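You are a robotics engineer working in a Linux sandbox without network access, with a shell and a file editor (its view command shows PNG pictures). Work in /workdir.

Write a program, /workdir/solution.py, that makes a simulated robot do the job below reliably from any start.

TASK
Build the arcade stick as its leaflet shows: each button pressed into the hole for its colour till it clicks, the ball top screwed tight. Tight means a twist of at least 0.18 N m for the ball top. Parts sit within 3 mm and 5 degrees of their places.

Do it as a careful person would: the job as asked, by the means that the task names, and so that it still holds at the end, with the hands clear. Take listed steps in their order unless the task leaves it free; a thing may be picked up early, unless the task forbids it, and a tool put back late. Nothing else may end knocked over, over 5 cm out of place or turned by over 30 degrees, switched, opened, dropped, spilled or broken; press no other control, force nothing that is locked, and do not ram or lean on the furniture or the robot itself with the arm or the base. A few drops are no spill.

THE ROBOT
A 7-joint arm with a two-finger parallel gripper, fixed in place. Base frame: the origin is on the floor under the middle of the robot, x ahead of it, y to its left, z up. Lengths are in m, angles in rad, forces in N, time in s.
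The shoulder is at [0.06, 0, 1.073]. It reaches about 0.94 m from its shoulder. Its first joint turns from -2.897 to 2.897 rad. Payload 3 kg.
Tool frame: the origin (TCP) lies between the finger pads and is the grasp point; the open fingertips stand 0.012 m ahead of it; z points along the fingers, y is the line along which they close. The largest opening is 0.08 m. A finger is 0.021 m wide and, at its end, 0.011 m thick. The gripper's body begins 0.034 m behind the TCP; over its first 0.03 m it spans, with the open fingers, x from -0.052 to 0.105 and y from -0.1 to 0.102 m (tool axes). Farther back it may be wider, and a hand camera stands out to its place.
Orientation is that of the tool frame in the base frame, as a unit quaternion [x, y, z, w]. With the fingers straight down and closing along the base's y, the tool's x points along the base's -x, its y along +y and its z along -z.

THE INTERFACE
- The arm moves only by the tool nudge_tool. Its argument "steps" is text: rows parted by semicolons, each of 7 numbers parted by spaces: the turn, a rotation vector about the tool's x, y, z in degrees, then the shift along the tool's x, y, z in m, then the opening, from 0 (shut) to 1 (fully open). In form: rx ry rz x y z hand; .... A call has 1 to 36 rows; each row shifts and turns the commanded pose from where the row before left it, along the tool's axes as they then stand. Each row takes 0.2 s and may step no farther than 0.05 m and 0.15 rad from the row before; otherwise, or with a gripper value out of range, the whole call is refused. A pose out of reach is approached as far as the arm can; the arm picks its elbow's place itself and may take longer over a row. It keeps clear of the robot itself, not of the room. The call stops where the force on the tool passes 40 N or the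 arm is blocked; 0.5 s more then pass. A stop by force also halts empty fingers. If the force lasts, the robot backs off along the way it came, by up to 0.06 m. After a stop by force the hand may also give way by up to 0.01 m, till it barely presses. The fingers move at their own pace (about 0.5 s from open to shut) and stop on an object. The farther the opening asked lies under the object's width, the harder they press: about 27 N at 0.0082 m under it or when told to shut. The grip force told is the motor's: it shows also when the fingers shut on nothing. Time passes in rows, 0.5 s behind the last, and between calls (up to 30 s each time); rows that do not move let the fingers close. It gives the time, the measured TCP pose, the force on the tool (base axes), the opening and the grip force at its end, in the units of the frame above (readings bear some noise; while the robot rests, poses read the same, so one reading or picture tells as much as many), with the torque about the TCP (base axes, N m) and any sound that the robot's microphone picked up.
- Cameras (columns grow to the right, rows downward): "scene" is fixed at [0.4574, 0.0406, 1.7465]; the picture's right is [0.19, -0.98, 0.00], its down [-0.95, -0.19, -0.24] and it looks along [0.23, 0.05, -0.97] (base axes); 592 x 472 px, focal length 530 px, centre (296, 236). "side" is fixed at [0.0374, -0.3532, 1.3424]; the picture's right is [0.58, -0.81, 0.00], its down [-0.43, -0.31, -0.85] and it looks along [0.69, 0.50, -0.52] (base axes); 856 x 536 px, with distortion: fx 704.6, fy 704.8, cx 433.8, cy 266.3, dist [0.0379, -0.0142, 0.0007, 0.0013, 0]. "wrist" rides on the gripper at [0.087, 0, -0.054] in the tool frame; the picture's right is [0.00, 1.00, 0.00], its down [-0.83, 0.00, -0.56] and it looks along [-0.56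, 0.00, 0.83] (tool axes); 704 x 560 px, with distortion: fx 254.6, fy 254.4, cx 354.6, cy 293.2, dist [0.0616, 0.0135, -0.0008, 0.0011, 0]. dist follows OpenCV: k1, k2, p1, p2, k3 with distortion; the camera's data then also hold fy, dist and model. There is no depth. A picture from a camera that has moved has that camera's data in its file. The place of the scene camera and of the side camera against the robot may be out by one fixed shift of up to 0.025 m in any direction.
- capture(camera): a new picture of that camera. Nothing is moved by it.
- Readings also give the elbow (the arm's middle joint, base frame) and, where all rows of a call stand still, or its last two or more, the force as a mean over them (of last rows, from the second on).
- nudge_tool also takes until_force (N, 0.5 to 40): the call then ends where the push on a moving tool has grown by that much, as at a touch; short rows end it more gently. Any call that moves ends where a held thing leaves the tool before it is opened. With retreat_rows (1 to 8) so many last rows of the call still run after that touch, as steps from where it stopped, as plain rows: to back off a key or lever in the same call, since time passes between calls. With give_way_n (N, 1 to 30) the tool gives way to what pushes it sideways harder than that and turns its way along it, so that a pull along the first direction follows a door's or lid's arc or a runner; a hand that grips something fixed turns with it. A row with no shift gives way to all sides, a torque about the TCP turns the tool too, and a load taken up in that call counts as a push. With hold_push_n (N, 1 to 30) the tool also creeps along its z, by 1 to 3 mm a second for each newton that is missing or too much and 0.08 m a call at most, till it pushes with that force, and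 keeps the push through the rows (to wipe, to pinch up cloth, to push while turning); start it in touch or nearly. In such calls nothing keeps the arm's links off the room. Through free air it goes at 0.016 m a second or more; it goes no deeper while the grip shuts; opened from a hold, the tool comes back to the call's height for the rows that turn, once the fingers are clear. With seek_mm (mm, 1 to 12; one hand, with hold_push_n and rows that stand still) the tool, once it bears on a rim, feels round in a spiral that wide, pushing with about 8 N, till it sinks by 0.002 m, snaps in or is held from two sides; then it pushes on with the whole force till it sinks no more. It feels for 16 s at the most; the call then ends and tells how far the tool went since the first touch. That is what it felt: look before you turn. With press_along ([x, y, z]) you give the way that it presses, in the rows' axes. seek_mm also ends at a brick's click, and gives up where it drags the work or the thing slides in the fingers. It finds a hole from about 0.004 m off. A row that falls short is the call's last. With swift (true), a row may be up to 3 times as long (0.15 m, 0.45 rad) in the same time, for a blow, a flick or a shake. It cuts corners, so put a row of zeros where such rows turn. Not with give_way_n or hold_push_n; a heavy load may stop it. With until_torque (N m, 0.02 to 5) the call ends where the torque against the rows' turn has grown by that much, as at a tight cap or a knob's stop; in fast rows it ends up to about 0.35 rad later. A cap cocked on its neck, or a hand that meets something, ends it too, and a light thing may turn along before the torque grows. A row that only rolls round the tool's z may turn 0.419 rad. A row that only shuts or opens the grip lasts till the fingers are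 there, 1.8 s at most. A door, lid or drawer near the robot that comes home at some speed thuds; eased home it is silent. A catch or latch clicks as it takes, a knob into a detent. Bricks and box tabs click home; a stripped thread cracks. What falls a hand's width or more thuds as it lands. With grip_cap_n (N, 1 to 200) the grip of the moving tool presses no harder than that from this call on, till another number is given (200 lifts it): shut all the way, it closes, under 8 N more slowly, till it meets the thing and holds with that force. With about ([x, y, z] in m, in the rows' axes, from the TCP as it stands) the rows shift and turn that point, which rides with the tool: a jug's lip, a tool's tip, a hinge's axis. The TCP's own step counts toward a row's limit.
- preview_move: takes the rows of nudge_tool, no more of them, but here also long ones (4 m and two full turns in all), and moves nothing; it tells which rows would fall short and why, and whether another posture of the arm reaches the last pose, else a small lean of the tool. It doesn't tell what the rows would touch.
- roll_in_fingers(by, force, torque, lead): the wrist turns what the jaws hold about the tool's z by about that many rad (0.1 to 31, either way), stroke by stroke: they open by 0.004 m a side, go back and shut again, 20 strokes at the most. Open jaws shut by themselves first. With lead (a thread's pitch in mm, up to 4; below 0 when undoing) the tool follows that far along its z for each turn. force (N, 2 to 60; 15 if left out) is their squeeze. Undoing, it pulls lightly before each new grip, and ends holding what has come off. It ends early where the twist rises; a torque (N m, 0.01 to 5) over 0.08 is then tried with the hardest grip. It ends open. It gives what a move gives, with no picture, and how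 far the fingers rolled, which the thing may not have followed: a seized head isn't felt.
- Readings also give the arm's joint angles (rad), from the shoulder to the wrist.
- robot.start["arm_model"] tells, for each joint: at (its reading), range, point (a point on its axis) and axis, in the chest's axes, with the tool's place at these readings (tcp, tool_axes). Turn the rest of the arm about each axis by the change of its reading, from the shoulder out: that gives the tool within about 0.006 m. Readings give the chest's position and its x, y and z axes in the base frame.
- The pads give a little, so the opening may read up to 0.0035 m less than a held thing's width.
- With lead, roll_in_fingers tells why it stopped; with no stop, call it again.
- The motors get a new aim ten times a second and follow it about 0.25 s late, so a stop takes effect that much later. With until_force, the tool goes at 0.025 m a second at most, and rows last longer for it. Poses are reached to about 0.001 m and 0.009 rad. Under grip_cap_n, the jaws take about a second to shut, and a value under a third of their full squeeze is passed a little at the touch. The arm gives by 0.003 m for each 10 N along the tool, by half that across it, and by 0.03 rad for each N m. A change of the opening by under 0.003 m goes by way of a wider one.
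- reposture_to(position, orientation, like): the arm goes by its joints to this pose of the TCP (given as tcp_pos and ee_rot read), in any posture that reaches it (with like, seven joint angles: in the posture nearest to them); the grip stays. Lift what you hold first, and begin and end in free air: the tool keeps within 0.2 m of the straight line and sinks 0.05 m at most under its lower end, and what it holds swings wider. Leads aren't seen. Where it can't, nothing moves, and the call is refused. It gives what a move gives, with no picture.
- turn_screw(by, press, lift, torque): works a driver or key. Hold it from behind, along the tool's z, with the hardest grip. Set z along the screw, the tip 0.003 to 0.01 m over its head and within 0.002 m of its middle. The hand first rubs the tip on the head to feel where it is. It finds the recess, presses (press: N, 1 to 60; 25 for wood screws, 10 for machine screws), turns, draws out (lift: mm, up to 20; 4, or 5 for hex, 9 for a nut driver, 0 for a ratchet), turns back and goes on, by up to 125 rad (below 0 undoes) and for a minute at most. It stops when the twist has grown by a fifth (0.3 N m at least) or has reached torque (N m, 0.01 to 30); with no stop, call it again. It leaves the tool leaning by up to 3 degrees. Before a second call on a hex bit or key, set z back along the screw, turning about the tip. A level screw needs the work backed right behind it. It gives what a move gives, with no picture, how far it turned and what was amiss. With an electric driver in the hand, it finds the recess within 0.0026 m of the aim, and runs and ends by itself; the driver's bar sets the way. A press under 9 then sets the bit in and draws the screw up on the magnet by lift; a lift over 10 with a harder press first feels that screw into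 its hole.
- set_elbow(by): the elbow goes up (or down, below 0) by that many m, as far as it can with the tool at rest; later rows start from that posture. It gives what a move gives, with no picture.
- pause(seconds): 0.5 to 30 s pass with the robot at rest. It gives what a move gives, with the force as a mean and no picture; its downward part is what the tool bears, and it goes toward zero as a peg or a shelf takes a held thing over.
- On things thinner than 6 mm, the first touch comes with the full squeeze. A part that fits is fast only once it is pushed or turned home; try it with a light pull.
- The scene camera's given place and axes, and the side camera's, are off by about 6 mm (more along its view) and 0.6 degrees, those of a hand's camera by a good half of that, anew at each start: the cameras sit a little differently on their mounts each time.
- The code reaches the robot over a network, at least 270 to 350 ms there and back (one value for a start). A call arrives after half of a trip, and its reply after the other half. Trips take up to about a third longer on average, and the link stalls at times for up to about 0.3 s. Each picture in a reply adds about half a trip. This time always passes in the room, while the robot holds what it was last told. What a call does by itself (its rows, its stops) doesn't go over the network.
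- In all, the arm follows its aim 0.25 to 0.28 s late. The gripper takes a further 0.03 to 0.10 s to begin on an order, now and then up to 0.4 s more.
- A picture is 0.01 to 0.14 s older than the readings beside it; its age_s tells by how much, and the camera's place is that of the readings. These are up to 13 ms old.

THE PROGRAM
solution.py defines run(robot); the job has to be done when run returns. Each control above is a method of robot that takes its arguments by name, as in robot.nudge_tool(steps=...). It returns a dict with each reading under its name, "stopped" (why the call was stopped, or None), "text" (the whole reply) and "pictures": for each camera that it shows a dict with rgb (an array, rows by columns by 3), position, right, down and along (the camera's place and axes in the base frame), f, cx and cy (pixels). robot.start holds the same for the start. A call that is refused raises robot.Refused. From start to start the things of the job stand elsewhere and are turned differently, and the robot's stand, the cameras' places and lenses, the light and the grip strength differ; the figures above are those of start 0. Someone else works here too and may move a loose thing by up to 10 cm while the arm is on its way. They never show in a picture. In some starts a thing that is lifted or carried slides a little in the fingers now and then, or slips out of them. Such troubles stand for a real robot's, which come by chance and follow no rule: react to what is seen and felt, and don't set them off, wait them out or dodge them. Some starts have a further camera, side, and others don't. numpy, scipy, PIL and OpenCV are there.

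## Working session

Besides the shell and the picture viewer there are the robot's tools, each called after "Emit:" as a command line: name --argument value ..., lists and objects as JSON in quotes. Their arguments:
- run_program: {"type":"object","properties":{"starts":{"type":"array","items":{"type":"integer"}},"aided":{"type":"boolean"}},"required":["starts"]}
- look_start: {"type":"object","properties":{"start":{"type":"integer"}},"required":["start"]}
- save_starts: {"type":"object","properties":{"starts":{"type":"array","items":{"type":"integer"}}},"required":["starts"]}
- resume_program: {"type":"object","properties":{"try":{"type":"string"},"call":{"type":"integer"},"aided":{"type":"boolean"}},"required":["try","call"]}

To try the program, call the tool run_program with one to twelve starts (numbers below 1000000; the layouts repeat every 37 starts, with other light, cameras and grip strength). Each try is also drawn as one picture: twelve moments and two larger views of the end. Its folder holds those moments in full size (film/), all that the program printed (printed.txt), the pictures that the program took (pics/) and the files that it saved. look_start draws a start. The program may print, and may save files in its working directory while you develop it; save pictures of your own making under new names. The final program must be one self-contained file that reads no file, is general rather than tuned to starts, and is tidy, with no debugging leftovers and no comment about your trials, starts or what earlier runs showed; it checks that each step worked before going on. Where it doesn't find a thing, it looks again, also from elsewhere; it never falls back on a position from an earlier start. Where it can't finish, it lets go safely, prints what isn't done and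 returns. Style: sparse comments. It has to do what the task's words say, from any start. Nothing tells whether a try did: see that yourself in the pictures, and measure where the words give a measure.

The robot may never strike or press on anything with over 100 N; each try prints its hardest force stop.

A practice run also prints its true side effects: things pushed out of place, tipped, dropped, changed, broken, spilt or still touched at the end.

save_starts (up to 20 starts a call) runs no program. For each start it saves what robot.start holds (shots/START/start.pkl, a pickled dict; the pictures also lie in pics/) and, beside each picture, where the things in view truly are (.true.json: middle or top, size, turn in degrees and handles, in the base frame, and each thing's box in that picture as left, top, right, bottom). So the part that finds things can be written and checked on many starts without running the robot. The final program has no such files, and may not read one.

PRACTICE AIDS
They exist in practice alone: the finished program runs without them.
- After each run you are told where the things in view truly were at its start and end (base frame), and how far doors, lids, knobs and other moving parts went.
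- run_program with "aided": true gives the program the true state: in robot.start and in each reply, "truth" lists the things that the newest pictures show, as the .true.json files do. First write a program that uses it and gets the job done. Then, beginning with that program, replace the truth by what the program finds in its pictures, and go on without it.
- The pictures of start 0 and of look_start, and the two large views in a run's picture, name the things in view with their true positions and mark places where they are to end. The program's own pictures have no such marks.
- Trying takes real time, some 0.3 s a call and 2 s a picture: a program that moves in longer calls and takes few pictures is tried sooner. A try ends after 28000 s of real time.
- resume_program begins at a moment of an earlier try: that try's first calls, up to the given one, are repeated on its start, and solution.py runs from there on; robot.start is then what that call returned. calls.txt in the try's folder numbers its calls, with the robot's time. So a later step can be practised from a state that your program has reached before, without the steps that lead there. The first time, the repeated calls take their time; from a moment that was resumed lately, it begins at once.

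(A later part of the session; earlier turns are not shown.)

```bash
cd /workdir; cat rp.py; cat d25.py; cat src/exp2.py; cat src/dbg.py
```

```text
"""replay helper: rp.load(start or dir) -> shots; rp.view(shot) -> (scene, view)"""
import sys,glob,pickle,os
from mont import *
ns={}
for p in ('a_see','b_arm'): exec(compile(open(f'/workdir/src/{p}.py').read(),p,'exec'),ns)
globals().update({k:v for k,v in ns.items() if not k.startswith('__')})
np.set_printoptions(suppress=True,precision=1,linewidth=200)
def rdir(s): return os.path.dirname(sorted(glob.glob(f'/workdir/runs/*_start{s}/shots.pkl'))[-1]) if str(s).isdigit() else s
def load(s):
    S=pickle.load(open(rdir(s)+'/shots.pkl','rb'))
    for c in S: c['dir']=rdir(s); c['who']=c['who'] or ['exp']
    return S
def rgb(c): return cv2.imdecode(c['pic']['rgb'],1)
def view(c,state=None,mp=True):
    sc=Scene()
    for k,v in (state or c['state']).items(): setattr(sc,k,v)
    if 'placed' in (state or c['state']): sc.done=len(sc.placed)
    if '013_start41' in c['dir'] and sc.case is not None: sc.case=sc.case+[0,0,.0014,0]; sc.desk=sc.case[2]-CASE_HEIGHT
    if mp and os.path.exists(c['dir']+'/map.pkl') and c['who'][0] not in ('find_case','calibrate','survey'):
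        m=pickle.load(open(c['dir']+'/map.pkl','rb'))
        for k in ('to_mat','to_tall','to_sheet','past_sheet_edge','off_desk','walls'): setattr(sc,k,m.get(k,-m['to_sheet']))
        sc.grid=Grid(m['corner']+.72,sc.desk,.72,4*MM)
    pic=dict(c['pic']); pic['rgb']=rgb(c)
    return sc,sc.prepare(View(pic,c['p'],c['R'],c['w']))
def held(c):
    if not c['held']: return None
    k,ce,ax=c['held']; return Part(k,c['p']+c['R']@ce,c['R']@ax)
def draw(im,v,pts,col=(0,255,0),s=1,off=(0,0)):
    h=cv2.convexHull(np.round(((v.project(pts)+.5-off)*s-.5)*8).astype(np.int32)); cv2.polylines(im,[h],True,col,1,cv2.LINE_AA,3)
if __name__=='__main__':
    S=load(sys.argv[1]); idx=[int(i) for i in sys.argv[2].split(',')]
    x0,y0,x1,y1=map(int,sys.argv[3].split(',')) if len(sys.argv)>3 else (0,0,704,560)
    cols=int(sys.argv[4]) if len(sys.argv)>4 else 3
    W=min(1400//cols,900); ims=[]
    for i in idx:
        im=cv2.resize(rgb(S[i])[y0:y1,x0:x1,::-1],None,fx=W/(x1-x0),fy=W/(x1-x0),interpolation=cv2.INTER_CUBIC)
        cv2.putText(im,'#%d %s'%(i,S[i]['who'][0]),(5,20),0,.6,(0,0,255),2); ims.append(im)
    cv2.imwrite('v/a.png',mont(ims,cols))
from rp import *
R=pickle.load(open('d16.pkl','rb'))
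for lo,hi in ((.97,1),(.93,.97)):
  for name,t in (('up',0),('ly',1),('inv',2)):
    print('colour',lo,name,sorted(round(100*(r[7]-r[6])) for r in R if round(r[3]/90)==t and lo<r[11]<=hi))
O=pickle.load(open('/tmp/d23.pkl','rb')); res=[]
for o in O:
    v=View.__new__(View); vars(v).update(o['v']); ce=o['ce']
    sz=unit(v.position-ce)[2]
    if sz<.93: continue
    part=Part('start',ce); shape=part.shape; floor=o['desk']
    up=outline_fit([v],part,lambda x:(np.append(x,floor+shape.height/2),UP),ce[:2])
    def lying(x):
        axis=unit(about_z(x[2]*50)[:,0]+shape.lean*UP)
        return np.append(x[:2],floor-shape.at(0,axis)[:,2].min()),axis
    fa=max((outline_fit([v],part,lying,np.append(up.centre[:2],t)) for t in np.radians(np.arange(0,360,60))/50),key=lambda f:f.match)
    res.append((round(o['tilt']/90),round(sz,2),round(100*(fa.match-up.match)),round(100*up.match),int(v.scale(ce)),o['d'][9:],o['i']))
for t in range(3): print(t,[r[1:] for r in sorted(res) if r[0]==t] if t else sorted((r[2],r[3]) for r in res if r[0]==0))
LIMIT, TMAX = 30, [1500]
def build(b):
    b.find_case(); b.calibrate(); b.survey()
    sc, arm = b.scene, b.arm; rng = np.random.default_rng(int(abs(b.robot.start['tcp_pos'][0] * 1e4)))
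    def truth(kind, near):
        for h in (.2, .3):
            if h == .3 or not any(a['name'].startswith(NAME.get(kind, 'arcade b')) and distance(np.array(a['centre']), near) < .1 for a in b.robot.truth):
                b.view_from_above(near, h, 0.0)
            T = [a for a in b.robot.truth if a['name'].startswith(NAME.get(kind, 'arcade b'))]
            if T: return np.array(min(T, key=lambda a: distance(np.array(a['centre']), near))['centre'])
    for kind, rounds in (('start', 7), (['teal', 'orange', 'purple', 'yellow'][rng.integers(4)], 4)):
        try:
            b.pick(kind)
            for _ in range(rounds):
                spot = b.free_spots()[0][0]
                goals = poses_of(at_height(spot, sc.desk + .05), YAWS, rng.choice([0, .6, .85, .85]))
                b.move(*b.plan(goals, 0.0, arm.width)[1][1:])
                b.let_go(.05); sc.lose(kind); b.rise()
                b.view_from_above(spot, .2, 0.0); place = truth(kind, spot)
                if place is None: break
                for height, spin in ((.10, 0), (.075, rng.uniform(1, 3))):
                    goals = poses_of(at_height(place + rng.normal(0, .003, 3), sc.desk + height), YAWS)
                    goals[:, :3] -= .087 * tool_axes(goals)[..., 0]
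                    b.travel(goals, .5 * np.abs(wrap(YAWS - arm.bearing(place) - spin)))
                    b.look(); SHOTS[-1]['who'] = ['top', kind]; SHOTS[-1]['place'] = place
                sc.loose = [p for p in sc.loose if distance(p.centre, place) > .025]
                route = b.plan(poses_of(at_height(place, sc.desk + .022), YAWS), 0.0, .05)[1]
                arm.gap = .05; b.move(*route[1:-1]); b.move(raised(route[-1], .03)); b.feel(route[-1]); arm.grip(0.0)
                if arm.width < .01: arm.grip(.05); break
                b.held, b.held_width = Part(kind, np.array([0, 0, .009]), -UP), arm.width; b.rise()
            if b.held: b.set_down()
        except Setback: b.rise()
        if b.held: b.set_down()
Builder.build = build


# ---- practice-only tracing
import pickle, time, traceback, sys
np.set_printoptions(suppress=True, precision=1, linewidth=200)
LOG = open('log.txt', 'w'); SHOTS = []
def say(*a): print(*a, file=LOG, flush=True)
class Spy:
    def __init__(s, robot): s.r = robot; s.start = robot.start; s.Refused = robot.Refused; s.truth = None; s.n = 0; s.t = 0; s.leant = 0
    def __getattr__(s, name):
        f = getattr(s.r, name)
        def call(**k):
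            r = f(**k); s.n += 1
            if name == 'capture': s.truth = r.get('truth'); s.pic = r['pictures']['wrist']; return r
            if 'tcp_pos' not in r: return r
            s.t = r['time']
            if s.t > TMAX[0]: TMAX[0] += 500; raise Failed('too long for practice')
            if 'leant on' in r['text'] and s.leant < 2: s.leant += 1; print('LEANT@%d' % s.n, [l for l in r['text'].split('\n') if 'leant' in l])
            skip = ('time','tcp_pos','ee_rot','ft_force','moment','grip_width','grip_force','joint angles','elbow','joints allow','chest','stops so far','hardest press')
            extra = [l for l in r['text'].split('\n') if not l.startswith(skip)]
            fr = sys._getframe(1); who = []
            while fr: who.append(fr.f_code.co_name); fr = fr.f_back
            who = [w for w in who if w in vars(Builder) and w != 'attempt'][:3]
            say(s.n, name[:5], '<'.join(who), 't%.0f' % s.t, 'rows', k.get('steps','').count(';')+1, np.array(r['tcp_pos'])*1000, 'F', r['ft_force'], 'Mz', r['moment'][2], 'w%.1f' % (r['grip_width']*1000), 'q', '[%s]' % ' '.join('%.2f' % v for v in r['joint angles']), extra or '', r['stopped'] or '')
            return r
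        return call
_look, _observe, _plan, _run = Builder.look, Builder.observe, Builder.plan, run
NAME = {'start':'small','sleeve':'shaft','washer':'dust','ball':'ball'}
def terr(b, p):
    T = [a for a in b.robot.truth or [] if a['name'].startswith(NAME.get(p.kind, 'arcade b'))]
    if not T: return ''
    a = min(T, key=lambda a: np.linalg.norm(p.centre - a['centre'])); return 'err%s tilt%d' % ((p.centre - a['centre'])*1000, a['tilt'])
def look(b):
    v = _look(b); sc = b.scene; fr = sys._getframe(1); who = []
    while fr: who.append(fr.f_code.co_name); fr = fr.f_back
    who = [w for w in who if w in vars(Builder) and w not in ('attempt', 'observe')][:2]
    pic = dict(b.robot.pic); pic['rgb'] = cv2.imencode('.jpg', pic['rgb'], [cv2.IMWRITE_JPEG_QUALITY, 98, cv2.IMWRITE_JPEG_SAMPLING_FACTOR, cv2.IMWRITE_JPEG_SAMPLING_FACTOR_444])[1]
    SHOTS.append(dict(pic=pic, p=v.tool_position, R=v.tool_axes, w=v.gap, truth=b.robot.truth, n=b.robot.n, who=who, held=b.held and (b.held.kind, b.held.centre, b.held.axis),
        state=dict(correction=sc.correction, edge_bias=sc.edge_bias, white=sc.white, desk=sc.desk, case=sc.case, stand=sc.stand, done=sc.done, may_lie=set(sc.may_lie))))
    say(b.robot.n, 'LOOK #%d' % (len(SHOTS)-1), who, 'cpu%.0f' % time.process_time(), ('held ' + b.held.kind + ' ' + terr(b, b.carried())) if b.held else '')
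    if b.held:
        a = min([a for a in b.robot.truth or [] if a['name'].startswith(NAME.get(b.held.kind, 'arcade b'))], key=lambda a: np.linalg.norm(b.arm.position - a['centre']), default=None)
        if a: say('    in hand', (a['centre'] - b.arm.position) @ b.arm.axes * 1000, 'believed', b.held.centre * 1000)
    return v
ORACLE = False
def observe(b):
    v = _observe(b); sc = b.scene
    if ORACLE:
        for kind in ('start', 'sleeve', 'washer'):
            a = next((a for a in b.robot.truth or [] if a['name'].startswith(NAME[kind])), None)
            if a and sc.count_loose(kind) and not (b.held and b.held.kind == kind) and a['tilt'] < 10:
                sc.loose = [p for p in sc.loose if p.kind != kind and distance(p.centre, np.array(a['centre'])) > .015] + [Part(kind, np.array(a['centre']), UP, .9, .001, UP, True)]
    T = [a for a in b.robot.truth or [] if 'case' in a['name']]
    near = min(sc.loose, key=lambda p: distance(p.centre, b.arm.position), default=None)
    say('    case', 'DOUBT' if sc.case_in_doubt else v.case_seen, sc.case[:3]*1000, (sc.case[:2]-T[0]['centre'][:2])*1000 if T else '', 'loose', ' '.join(p.kind[:2]+'%d' % (p.match*100)+('L' if p.axis[2] < .9 else '')+('' if p.confirmed else '?') for p in sc.loose),
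        ('ball tilt %.0f az %.0f ev %.2f' % (np.degrees(np.arccos(sc.ball_axis[2])), np.degrees(np.arctan2(sc.ball_axis[1], sc.ball_axis[0])), sc.ball_evidence)) if sc.done == 11 else '',
        ('| near %s %s %s' % (near.kind, near.centre*1000, terr(b, near))) if near and distance(near.centre, b.arm.position) < .03 else '')
    return v
_fs = Scene.find_stray
def find_stray(sc, views, kind):
    p = _fs(sc, views, kind); say('    STRAY', kind, p and '%s %s match %.2f tilt %.0f %s' % (to_local(sc.case, p.centre)*1000, p.centre*1000, p.match, np.degrees(np.arccos(p.axis[2])), terr(B, p)))
    return p
Scene.find_stray = find_stray
def plan(b, goals, costs, gap, *a, **k):
    try: i, route = _plan(b, goals, costs, gap, *a, **k)
    except Setback:
        say('    NOPLAN', goals[0][:3]*1000, len(goals)); raise
    g = route[-1]; say('    plan', g[:3]*1000, 'spin %.0f pitch %.0f' % (np.degrees(g[3]-b.arm.bearing(g)), np.degrees(g[4])) + ' roll %.0f' % np.degrees(g[5]) * bool(g[5]), 'legs', len(route), 'gaps', np.minimum(b.gaps(g[None], gap, *a)[0]*1000, 99).astype(int))
    return i, route
Builder.look, Builder.observe, Builder.plan = look, observe, plan
def sinit(s, why):
    Exception.__init__(s, why)
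    if why != 'no free way': print('again@%d:' % B.robot.n, why); say('!!!! SETBACK', why); COUNT.append(why)
    if len(COUNT) == LIMIT: COUNT.append(0); raise Failed('too many setbacks for practice')
COUNT, LIMIT, TMAX = [], 5, [2300]
Setback.__init__ = sinit
_init = Builder.__init__
def init(b, robot):
    global B; B = b; _init(b, robot)
Builder.__init__ = init
def run(robot):
    spy = Spy(robot)
    try: _run(spy)
    except Exception: print(traceback.format_exc()[-600:]); say(traceback.format_exc())
    finally:
        print('calls', spy.n, 'pics', len(SHOTS), 'simt', spy.t, 'cpu', round(time.process_time()))
        sc = B.scene
        pickle.dump(SHOTS, open('shots.pkl', 'wb'))
        if sc.grid: pickle.dump({k: getattr(sc, k) for k in ('to_mat','to_tall','to_sheet','past_sheet_edge','off_desk','walls')} | dict(corner=sc.grid.corner), open('map.pkl', 'wb'))
```

```bash
cd /workdir; sed -n 1,470p src/a_see.py
```

```text
"""Assembles the arcade stick: nine buttons, then the shaft sleeve, the dust washer and the ball top.

All is measured with the wrist camera, which is first calibrated on the case's panel.
A tool pose is (x, y, z, yaw, pitch, roll); at zero roll the fingers close along a level line.
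"""
import copy
from dataclasses import dataclass, field, replace
from itertools import chain, product

import cv2
import numpy as np
from scipy.ndimage import map_coordinates
from scipy.spatial.transform import Rotation

MM = 0.001
UP = np.array([0.0, 0.0, 1.0])
USUAL_DESK_HEIGHT = 0.74
SIGHT_OFFSET = 1.4 * MM * UP  # the panel's edges look this much lower than they feel

# The case, in its own frame: x runs from the stick to the buttons, z up from the panel.
CASE_HALF = np.array([143, 98]) * MM
PANEL_HALF = np.array([141.8, 96.7]) * MM
CASE_HEIGHT = 53.6 * MM
HOLES = np.array([(-32, 66, 0), (2, 6, 0), (35.5, 20, 0), (71.5, 20, 0), (107.5, 14, 0),
                  (-5, -33, 0), (28.5, -19, 0), (64.5, -19, 0), (100.5, -25, 0)]) * MM
HOLE_RADII = np.array([12] + [15] * 8) * MM
STRIPES = np.array([(-130, 98, -62.4, -68.7), (-130, 54, -72.2, -78.5), (-130, 12, -82, -88.3)]) * MM
SHAFT = np.array([-84.5, -8, 0]) * MM
SHAFT_HEIGHT = 37 * MM
BUTTON_DEPTH = 18 * MM
STAND_HALF = np.array([100, 27.5]) * MM
STAND_HEIGHT, PEG_HEIGHT, PEG_PITCH, WASHER_REST = 11 * MM, 27 * MM, 65 * MM, 22 * MM

# Chroma is (a, b) = (log R/G, log B/G) against the panel's white. A colour is where all its i*a + j*b > k.
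WOOD = np.array([0.20, -0.23])
COLOURS = {"teal": [(-0.75, -0.66, 0.13), (-1, 0, -0.04)],
           "purple": [(0.75, 0.66, 0.20), (-0.3, 1, 0.02)],
           "red": [(1, 0, 0.55), (0.45, 1, 0), (0.2, -1, 0)],
           "orange": [(0.65, -0.76, 0.60), (-0.55, -1, 0), (1, 0.49, 0)],
           "yellow": [(0, -1, 0.56), (-1, -0.38, 0), (1, 0, -0.05)]}


class Shape:
    """A turned part, given as (height, radius) rings in mm from its underside up. Its foot stands in shade
    and mirrors the desk, so the outline there is trusted less."""

    def __init__(self, colour, rings, grip_height, foot=1.0):
        rings = np.array(rings) * MM
        self.colour, self.grip_height = colour, grip_height * MM
        self.height, self.radius = rings.max(0)
        self.points = np.concatenate([np.c_[r * circle(36), np.full(36, h - self.height / 2)] for h, r in rings])
        self.lean = (self.radius - rings[0, 1]) / self.height * 1.4  # of its axis, when it lies
        self.trust = np.repeat(np.where(rings[:, 0] < 10 * MM, foot, 1.0), 36)

    def at(self, centre, axis=UP):
        mirror = axis + UP * np.copysign(1, axis[2])
        return centre + self.points @ (2 * np.outer(mirror, mirror) / (mirror @ mirror) - np.eye(3)) * np.sign(mirror[2])


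@dataclass(eq=False)
class Part:
    kind: str
    centre: np.ndarray
    axis: np.ndarray = field(default_factory=UP.copy)
    match: float = 0.0
    blur: float = 4 * MM  # how far out its place may be
    sight: np.ndarray = None  # the way to the camera that first saw it here
    confirmed: bool = False  # seen at the same place from two sides
    picture: "View" = None  # the piece of that first picture
    panel: float = 0.0  # the panel's height, if it has fallen on the case; it may reach down into a hole

    @property
    def shape(self):
        return SHAPES.get(self.kind, SPHERE)

    @property
    def stands(self):
        return self.axis[2] > 0.95

    @property
    def points(self):
        return np.maximum(self.shape.at(self.centre, self.axis), [-np.inf, -np.inf, self.panel])


def unit(v):
    return v / np.linalg.norm(v, axis=-1, keepdims=True)


def distance(a, b):
    return float(np.linalg.norm(a[:2] - b[:2]))


def wrap(angle):
    return (angle + np.pi) % (2 * np.pi) - np.pi


def circle(n):
    angles = np.arange(n) * 2 * np.pi / n
    return np.c_[np.cos(angles), np.sin(angles)]


def about_z(angle):
    c, s = np.cos(angle), np.sin(angle)
    return np.array([[c, -s, 0], [s, c, 0], [0, 0, 1]])


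def lattice(*ticks):
    return np.stack(np.meshgrid(*ticks, indexing="ij"), -1).reshape(-1, len(ticks))


def to_world(frame, points):
    """A frame is (x, y, z, yaw)."""
    return frame[:3] + points @ about_z(frame[3]).T


def to_local(frame, points):
    return (points - frame[:3]) @ about_z(frame[3])


def box_distance(points, half):
    d = np.abs(points[..., :2]) - half
    return np.linalg.norm(np.maximum(d, 0), axis=-1) + np.minimum(d.max(-1), 0)


def prism(beside, above):
    """The distance to an upright solid from those to its side and to its top."""
    return np.where((beside > 0) & (above > 0), np.hypot(beside, above), np.maximum(beside, above))


def disc(radius):
    size = 2 * int(round(radius)) + 1
    return cv2.getStructuringElement(cv2.MORPH_ELLIPSE, (size, size))


def depth_inside(mask):
    return cv2.distanceTransform(mask.astype(np.uint8), cv2.DIST_L2, 5)


def opened(mask, radius):
    return cv2.morphologyEx(mask.astype(np.uint8), cv2.MORPH_OPEN, disc(radius)) > 0


def filled(mask, area):
    """The mask with its gaps of less than that area filled in."""
    return ~large_patches(~mask, min(area, np.count_nonzero(~mask) / 2))


def convex_hull(mask):
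    hull = cv2.convexHull(cv2.findNonZero(mask.astype(np.uint8)))
    return cv2.fillConvexPoly(np.zeros(mask.shape, np.uint8), hull, 1) > 0


def large_patches(mask, area):
    _, labels, stats, _ = cv2.connectedComponentsWithStats(mask.astype(np.uint8))
    return mask.astype(bool) & (stats[labels, cv2.CC_STAT_AREA] >= area)


BUTTON_RINGS = [(0, 14.3), (18, 14.7), (18, 16.5), (21, 16.5), (25.5, 12.3), (26, 8)]
BALL_RINGS = [(15.5 + 17.5 * np.sin(a), 17.5 * np.cos(a)) for a in np.radians(np.linspace(-62.3, 90, 17))]
SHAPES = {colour: Shape(colour, BUTTON_RINGS, 26.5, 0.4) for colour in ("teal", "orange", "purple", "yellow")}
SHAPES.update(start=Shape("black", [(h, r - 3) for h, r in BUTTON_RINGS], 26.5, 0.05),
              sleeve=Shape("black", [(0, 7), (28, 7)], 25, 0.3),
              washer=Shape("grey", [(0, 20), (2, 20)], 7),
              ball=Shape("red", BALL_RINGS, 18.5, 0.4))
DIRECTIONS = circle(32)
SPHERE = Shape("red", [(17.5 + 17.5 * np.sin(a), 17.5 * np.cos(a)) for a in np.radians(np.linspace(-90, 90, 19))], 0)

# The leaflet's steps with each part's centre on the case: start button, far row, near row, then the shaft's parts.
BUTTONS = ("start", "teal", "orange", "purple", "yellow", "purple", "yellow", "teal", "orange")
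SEATS = [*zip(BUTTONS, HOLES - BUTTON_DEPTH * UP), ("sleeve", SHAFT), ("washer", SHAFT), ("ball", SHAFT + 28 * MM * UP)]
STEPS = [(kind, seat + SHAPES[kind].height / 2 * UP) for kind, seat in SEATS]


def finger_points(gap):
    """Surface points of both fingers in the tool frame."""
    outline = [(0, 12), (5.5, 12), (11, 12), (0, 4), (11, 4), (0, -4), (11, -4), (16, -4), (22, -4), (0, -13), (22, -13),
               (22, -23), (0, -34), (26, -34)]
    finger = np.array([(x, y + gap / 2 / MM, z) for x in (-10.5, 0, 10.5) for y, z in outline]) * MM
    return np.stack([finger, finger * [1, -1, 1]])


def panel_edges():
    """Points on the panel's edges, their normals towards the white, and which hole or flange each is on (or -1)."""
    rings = zip([*HOLES, *HOLES], [*HOLE_RADII, *HOLE_RADII + 1.5 * MM])
    pieces = [(hole[:2] + r * circle(24), circle(24), i) for i, (hole, r) in enumerate(rings)]

    def line(a, b, normal, inset):
        length = distance(np.array(a), np.array(b))
        t = np.linspace(inset, length - inset, max(2, int(length / (7 * MM))))[:, None] / length
        pieces.append((a + t * np.subtract(b, a), np.tile(normal, (len(t), 1)), -1))

    x, y = PANEL_HALF
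    for s in (-1, 1):
        line((-x, s * y), (x, s * y), (0, -s), 16 * MM)
        line((s * x, -y), (s * x, y), (-s, 0), 16 * MM)
    for left, right, top, bottom in STRIPES:
        line((left, top), (right, top), (0, 1), 8 * MM)
        line((left, bottom), (right, bottom), (0, -1), 10 * MM)
    points, normals = (np.concatenate([np.pad(p[k], ((0, 0), (0, 1))) for p in pieces]) for k in (0, 1))
    return points, normals, np.concatenate([np.full(len(p[0]), p[2]) for p in pieces])


EDGE_POINTS, EDGE_NORMALS, EDGE_RINGS = panel_edges()
ON_FLANGE = EDGE_RINGS >= len(HOLES)
CASE_CORNERS = lattice(CASE_HALF[0] * np.array([-1, 1]), CASE_HALF[1] * np.array([-1, 1]), [-CASE_HEIGHT, 0])


class View:
    """A wrist picture with its camera model and the pixels that the hand covers."""

    def __init__(self, picture, tool_position, tool_axes, gap):
        u, _, vt = np.linalg.svd(np.c_[picture["right"], picture["down"], picture["along"]])
        self.given = np.array(picture["position"], float), u @ vt
        self.focal = np.array([picture["f"], picture.get("fy", picture["f"])])
        self.middle = np.array([picture["cx"], picture["cy"]])
        self.dist = np.array(picture.get("dist", np.zeros(5)), float)
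        self.tool_position, self.tool_axes, self.gap = tool_position, tool_axes, gap
        rgb = picture["rgb"].astype(np.float32)
        self.whiteness = cv2.GaussianBlur(rgb.min(2), (0, 0), 0.5)
        self.rgb = cv2.GaussianBlur(rgb, (0, 0), 0.8)

    def aim(self, correction):
        position, axes = self.given
        self.position = position + axes @ correction[:3] + SIGHT_OFFSET
        self.axes = axes @ Rotation.from_rotvec(correction[3:]).as_matrix()

    def prepare(self, correction, white):
        self.aim(correction)
        balanced = self.rgb * (white.mean() / white).astype(np.float32)
        logs = np.log(balanced + 6)
        self.chroma = logs[..., [0, 2]] - logs[..., [1]]
        self.light = balanced.max(2)
        self.warmth = balanced[..., 0] - balanced[..., 2]
        self.neutral = np.linalg.norm(self.chroma, axis=2) < 0.13
        self.wood = np.linalg.norm(self.chroma - 1.25 * WOOD, axis=2) < 0.17
        self.level = np.percentile(self.light[self.wood], 70) if self.wood.mean() > 0.02 else np.median(self.light)
        self.wood &= self.light > 0.25 * self.level
        self.hand = self.cover(self.from_tool(finger_points(self.gap)), 3)
        self.hand[int(self.project(self.from_tool([0.022, 0, -0.034]))[1]):] = True
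        self.hidden, self.panel, self.panel_height, self.darkness = self.hand, self.hand, 0.0, 0.62 * self.level

    def from_tool(self, points):
        return self.tool_position + np.asarray(points) @ self.tool_axes.T

    def project(self, points):
        local = (points - self.position) @ self.axes
        xy = np.clip(local[..., :2] / np.maximum(local[..., 2:], 1e-4), -3, 3)
        x, y, r = xy[..., 0], xy[..., 1], (xy ** 2).sum(-1)
        k1, k2, p1, p2, k3 = self.dist
        gain = 1 + np.minimum(r, 4) * (k1 + np.minimum(r, 4) * (k2 + np.minimum(r, 4) * k3))
        bent = np.stack([x * gain + 2 * p1 * x * y + p2 * (r + 2 * x * x),
                         y * gain + 2 * p2 * x * y + p1 * (r + 2 * y * y)], -1)
        return bent * self.focal + self.middle

    def ray(self, pixel):
        normalised = ((np.asarray(pixel, float) - self.middle) / self.focal).reshape(1, 1, 2)
        return unit(self.axes @ np.append(cv2.undistortPoints(normalised, np.eye(3), self.dist).ravel(), 1))

    def on_plane(self, pixel, z):
        ray = self.ray(pixel)
        return self.position + ray * (z - self.position[2]) / min(ray[2], -1e-3)

    def scale(self, point):
        """Pixels to the metre at a point."""
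        return self.focal[0] / np.maximum((point - self.position) @ self.axes[:, 2], 0.01)

    def cover(self, solids, grow=0):
        """The pixels that convex solids, given by points, take up."""
        mask = np.zeros(self.light.shape, np.uint8)
        for points in solids:
            hull = cv2.convexHull(np.round(self.project(points) * 8).astype(np.int32))
            cv2.fillConvexPoly(mask, hull, 1, shift=3)
        return depth_inside(mask == 0) <= grow if grow else mask > 0

    def sample(self, image, points, outside=0.0):
        """An image's values where points (rows x columns x 3) are seen."""
        uv = self.project(points).astype(np.float32)
        return cv2.remap(image.astype(np.float32), uv[..., 0], uv[..., 1], cv2.INTER_LINEAR, borderValue=outside)

    def around(self, points, margin):
        """The piece of this view that shows the points, with the panel counted as hiding what is below it."""
        pixels, size = self.project(points), np.array(self.light.shape[::-1])
        low = np.clip(pixels.min(0) - margin, 0, size - 2).astype(int)
        high = np.clip(pixels.max(0) + margin, low + 2, size).astype(int)
        piece = copy.copy(self)
        piece.middle = self.middle - low
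        for name, image in vars(self).items():
            if getattr(image, "shape", ())[:2] == self.light.shape:
                setattr(piece, name, image[low[1]:high[1], low[0]:high[0]])
        if points[:, 2].max() < self.panel_height:
            piece.hidden = piece.hidden | piece.panel
        return piece

    def whites(self, grid, hidden):
        """A level raster with 1 where the picture is white, -1 where it is not and 0 where it shows nothing."""
        white = self.neutral & (self.light > 0.35 * np.percentile(self.light, 90))
        return self.sample((2.0 * white - 1) * ~hidden, grid.points)

    def mask(self, colour):
        light, hidden = self.light / self.level, self.hidden
        if colour in COLOURS:
            return np.all([self.chroma @ (i, j) > k for i, j, k in COLOURS[colour]], 0) & (light > 0.13) & ~hidden
        cold = self.warmth < 0.095 * self.level if colour == "black" else self.chroma @ unit(WOOD) < 0.17
        coloured = opened(self.mask("teal") | self.mask("purple"), 2)
        return cold & (self.light < self.darkness) & (depth_inside(~coloured) > 3) & ~hidden


class Grid:
    """A square raster on a level plane."""

    def __init__(self, centre, z, half, step):
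        ticks = np.arange(-half, half + step / 2, step)
        self.step, self.corner = step, np.array(centre[:2]) - half
        self.points = lattice(centre[0] + ticks, centre[1] + ticks, [z]).reshape(len(ticks), len(ticks), 3)

    def read(self, image, points):
        index = np.moveaxis((points[..., :2] - self.corner) / self.step, -1, 0)
        return map_coordinates(image, index, order=1, mode="nearest")

    def distance_to(self, mask):
        return np.minimum(depth_inside(~mask) - depth_inside(mask), 1000) * self.step

    def search(self, image, pattern, half, turns, reach=np.inf):
        """The frame in which pattern(local points) agrees best with an image, and the agreement."""
        offsets = Grid((0, 0), 0, np.ceil(half / self.step) * self.step, self.step).points
        margin = len(offsets) // 2
        padded = np.pad(image.astype(np.float32), margin)
        too_far = np.linalg.norm(self.points - self.points.mean((0, 1)), axis=-1) > reach

        def attempt(yaw):
            scores = cv2.matchTemplate(padded, pattern(offsets @ about_z(yaw)).astype(np.float32), cv2.TM_CCORR)
            scores[too_far] = -1
            return float(scores.max()), np.append(self.points[np.unravel_index(scores.argmax(), scores.shape)], yaw)

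        _, frame = max(map(attempt, turns), key=lambda found: found[0])
        score, frame = max(map(attempt, frame[3] + np.radians(np.arange(-4, 5))), key=lambda found: found[0])
        return frame, score


def contrast(inside, outside):
    return inside / inside.sum() - outside / outside.sum()


def panel_pattern(points):
    x, y = points[..., 0], points[..., 1]
    marks = (np.linalg.norm(points[..., None, :] - HOLES, axis=-1) < HOLE_RADII).any(-1)
    for left, right, top, bottom in STRIPES:
        marks |= (x > left) & (x < right) & (y < top + MM) & (y > bottom - MM)
    edge = box_distance(points, PANEL_HALF)
    return contrast((edge < 0) & ~marks, 2.0 * marks + ((edge > 0) & (edge < 10 * MM)))


def stand_pattern(points):
    edge = box_distance(points, STAND_HALF)
    return contrast(edge < 0, (edge > 2 * MM) & (edge < 14 * MM))


def trace_edges(view, case, chosen, reach):
    """Where the chosen panel edges are in a picture, searching reach metres to both sides."""
    start = view.project(to_world(case, EDGE_POINTS[chosen]))
    span = view.project(to_world(case, EDGE_POINTS[chosen] + reach * EDGE_NORMALS[chosen])) - start
    tangent = view.project(to_world(case, EDGE_POINTS[chosen] + MM * np.cross(UP, EDGE_NORMALS[chosen]))) - start
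    normal = unit(tangent[:, ::-1] * [1, -1])
    normal *= np.sign((normal * span).sum(1))[:, None]
    t = np.linspace(-1, 1, 41) * np.maximum((normal * span).sum(1), 2.0)[:, None]
    dark, bright = (map_coordinates(view.whiteness, (start[:, None] + (t + d)[..., None] * normal[:, None]).T[::-1],
                                    order=1, mode="nearest").T for d in (-0.8, 0.8))
    rise = (bright - dark) / (bright.max(1, keepdims=True) + 10)
    peak = (rise * (1 - 0.3 * np.linspace(-1, 1, 41) ** 2)).argmax(1)[:, None]
    top, place = np.take_along_axis(rise, peak, 1), np.take_along_axis(t, peak, 1)
    weight = np.maximum(rise - 0.6 * top, 0) * (np.abs(t - place) < 2) + 1e-9
    found = start + ((weight * t).sum(1) / weight.sum(1))[:, None] * normal
    good = (top[:, 0] > 0.12) & (peak[:, 0] % 40 > 0)
    return chosen[good], found[good], normal[good]


def edge_errors(view, case, traced, bias):
    chosen, found, normal = traced
    return ((view.project(to_world(case, EDGE_POINTS[chosen])) - found) * normal).sum(1) - bias


def solve(errors, start, scale=0.5, rounds=8):
    """Robust least squares for parameters of the order of millimetres."""
    x = np.array(start, float)
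    for _ in range(rounds):
        now = errors(x)
        slopes = np.array([(errors(x + step) - now) * 100 for step in np.eye(len(x)) * MM / 100])
        weighted = slopes / (1 + (now / max(scale, np.median(np.abs(now)))) ** 2)
        step = np.linalg.solve(weighted @ slopes.T + 0.02 * np.eye(len(x)), weighted @ now)
        x -= step * MM
        if np.abs(step).max() < 0.02:
            break
    return x


def outline_of(piece, mask, part, slack):
    """How far the blob at a part reaches in each direction, and how much each of these can be trusted."""
    blob = mask & piece.cover([part.points], max(2, slack * piece.scale(part.centre)))
    blob = large_patches(opened(blob, 1), 0.1 * blob.sum())
    if blob.sum() < 10:
        return None
    pixels = piece.project(part.points)
    outermost = (pixels @ DIRECTIONS.T).argmax(0)
    beyond = np.round(pixels[outermost] + 3 * DIRECTIONS).T[::-1]
    in_sight = 1 - map_coordinates(piece.hidden.astype(np.uint8), beyond, order=0, cval=1)
    trust = part.shape.trust[outermost] if part.stands and not part.panel else 1
    return piece, (np.argwhere(blob)[:, ::-1] @ DIRECTIONS.T).max(0) + 0.3, trust * in_sight


def outline_fit(views, part, pose, start):
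    """Fits pose(parameters) -> (centre, axis) of a part to the outline of its colour in some pictures."""
    pieces = [view.around(part.points, 16 * MM * view.scale(part.centre) + 8) for view in views]
    masks, x = [piece.mask(part.shape.colour) for piece in pieces], np.append(start, 0.0)

    def posed(x):
        return Part(part.kind, *pose(x[:-1]), panel=part.panel)

    def errors(x):
        points, halo = posed(x).points, x[-1] / MM
        return np.concatenate([((piece.project(points) @ DIRECTIONS.T).max(0) + halo - seen) * trust
                               for piece, seen, trust in outlines] + [[halo] * 2])

    for slack in (7 * MM, 4 * MM, 2.5 * MM):
        outlines = list(filter(None, (outline_of(piece, mask, posed(x), slack) for piece, mask in zip(pieces, masks))))
        if len(outlines) < min(len(views), 2):
            return Part(part.kind, part.centre, part.axis)
        x = solve(errors, x, 1.0, 4)
    fitted = posed(x)
    fitted.match = np.mean(sorted(overlap(piece, mask, fitted) for piece, mask in zip(pieces, masks))[-3:])
    return fitted


def looks_dark(view, part, surroundings):
    """Tells a dark part from a shadow, and the washer from the others by its hole."""
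    inside = view.cover([part.points]) & ~view.hidden & view.mask(part.shape.colour)
    if not inside.any():
        return False
    light, around = np.percentile(view.light[inside], 30), np.median(view.light[surroundings])
    middle = view.sample(view.mask("grey"), part.centre + np.array([[[0, 0, part.shape.height / 2 - 2 * MM]]]))[0, 0]
    if part.kind == "washer":
        return light < 0.8 * around and middle < 0.5 + 0.6 * (view.panel_height < part.centre[2])
    return light < 0.55 * around and (part.kind == "sleeve" or not part.stands or middle > 0.5)


def overlap(view, mask, part):
    """How well a part's outline agrees with a mask, up to 1."""
    inside = view.cover([part.points])
    near = view.cover([part.points], max(3, 7 * MM * view.scale(part.centre))) & ~view.hidden
    near &= mask | ~inside | (depth_inside(inside) > 1)
    if part.stands:
        near &= mask | ~inside | view.cover([part.points[part.shape.trust > 0.1]])
    if (inside & near).sum() < 0.3 * inside.sum() or not (mask & inside).any():
        return 0.0
    common = 0.75 * (convex_hull(mask & inside) & near).sum() + 0.25 * (mask & inside).sum()
    return float(common / ((inside | mask) & near).sum())


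def ball_hole(view, ball, others):
    """How clearly a picture shows the ball's threaded hole, and the ball's axis if that is the hole."""
    pixels = view.scale(ball.centre)
    piece = view.around(ball.points, 16 * MM * pixels)
    covered = piece.hidden | piece.cover([part.points for part in others])
    sphere = outline_fit([view], Part("sphere", ball.centre), lambda x: (x, UP), ball.centre)
    if pixels < 850 or sphere.match < 0.75 or covered[piece.cover([sphere.points])].any():
        return 0.0, UP
    inside = convex_hull(piece.mask("red") & piece.cover([sphere.points], 1))
    red = piece.rgb[..., 0] * inside
    darkness = 1 - (red + 5) / (cv2.morphologyEx(red, cv2.MORPH_CLOSE, disc(4.5 * MM * pixels)) + 5)
    darkness = cv2.GaussianBlur(darkness * (depth_inside(inside) > 1), (0, 0), 0.5 * MM * pixels)
    _, deepest, _, pixel = cv2.minMaxLoc(darkness)
```

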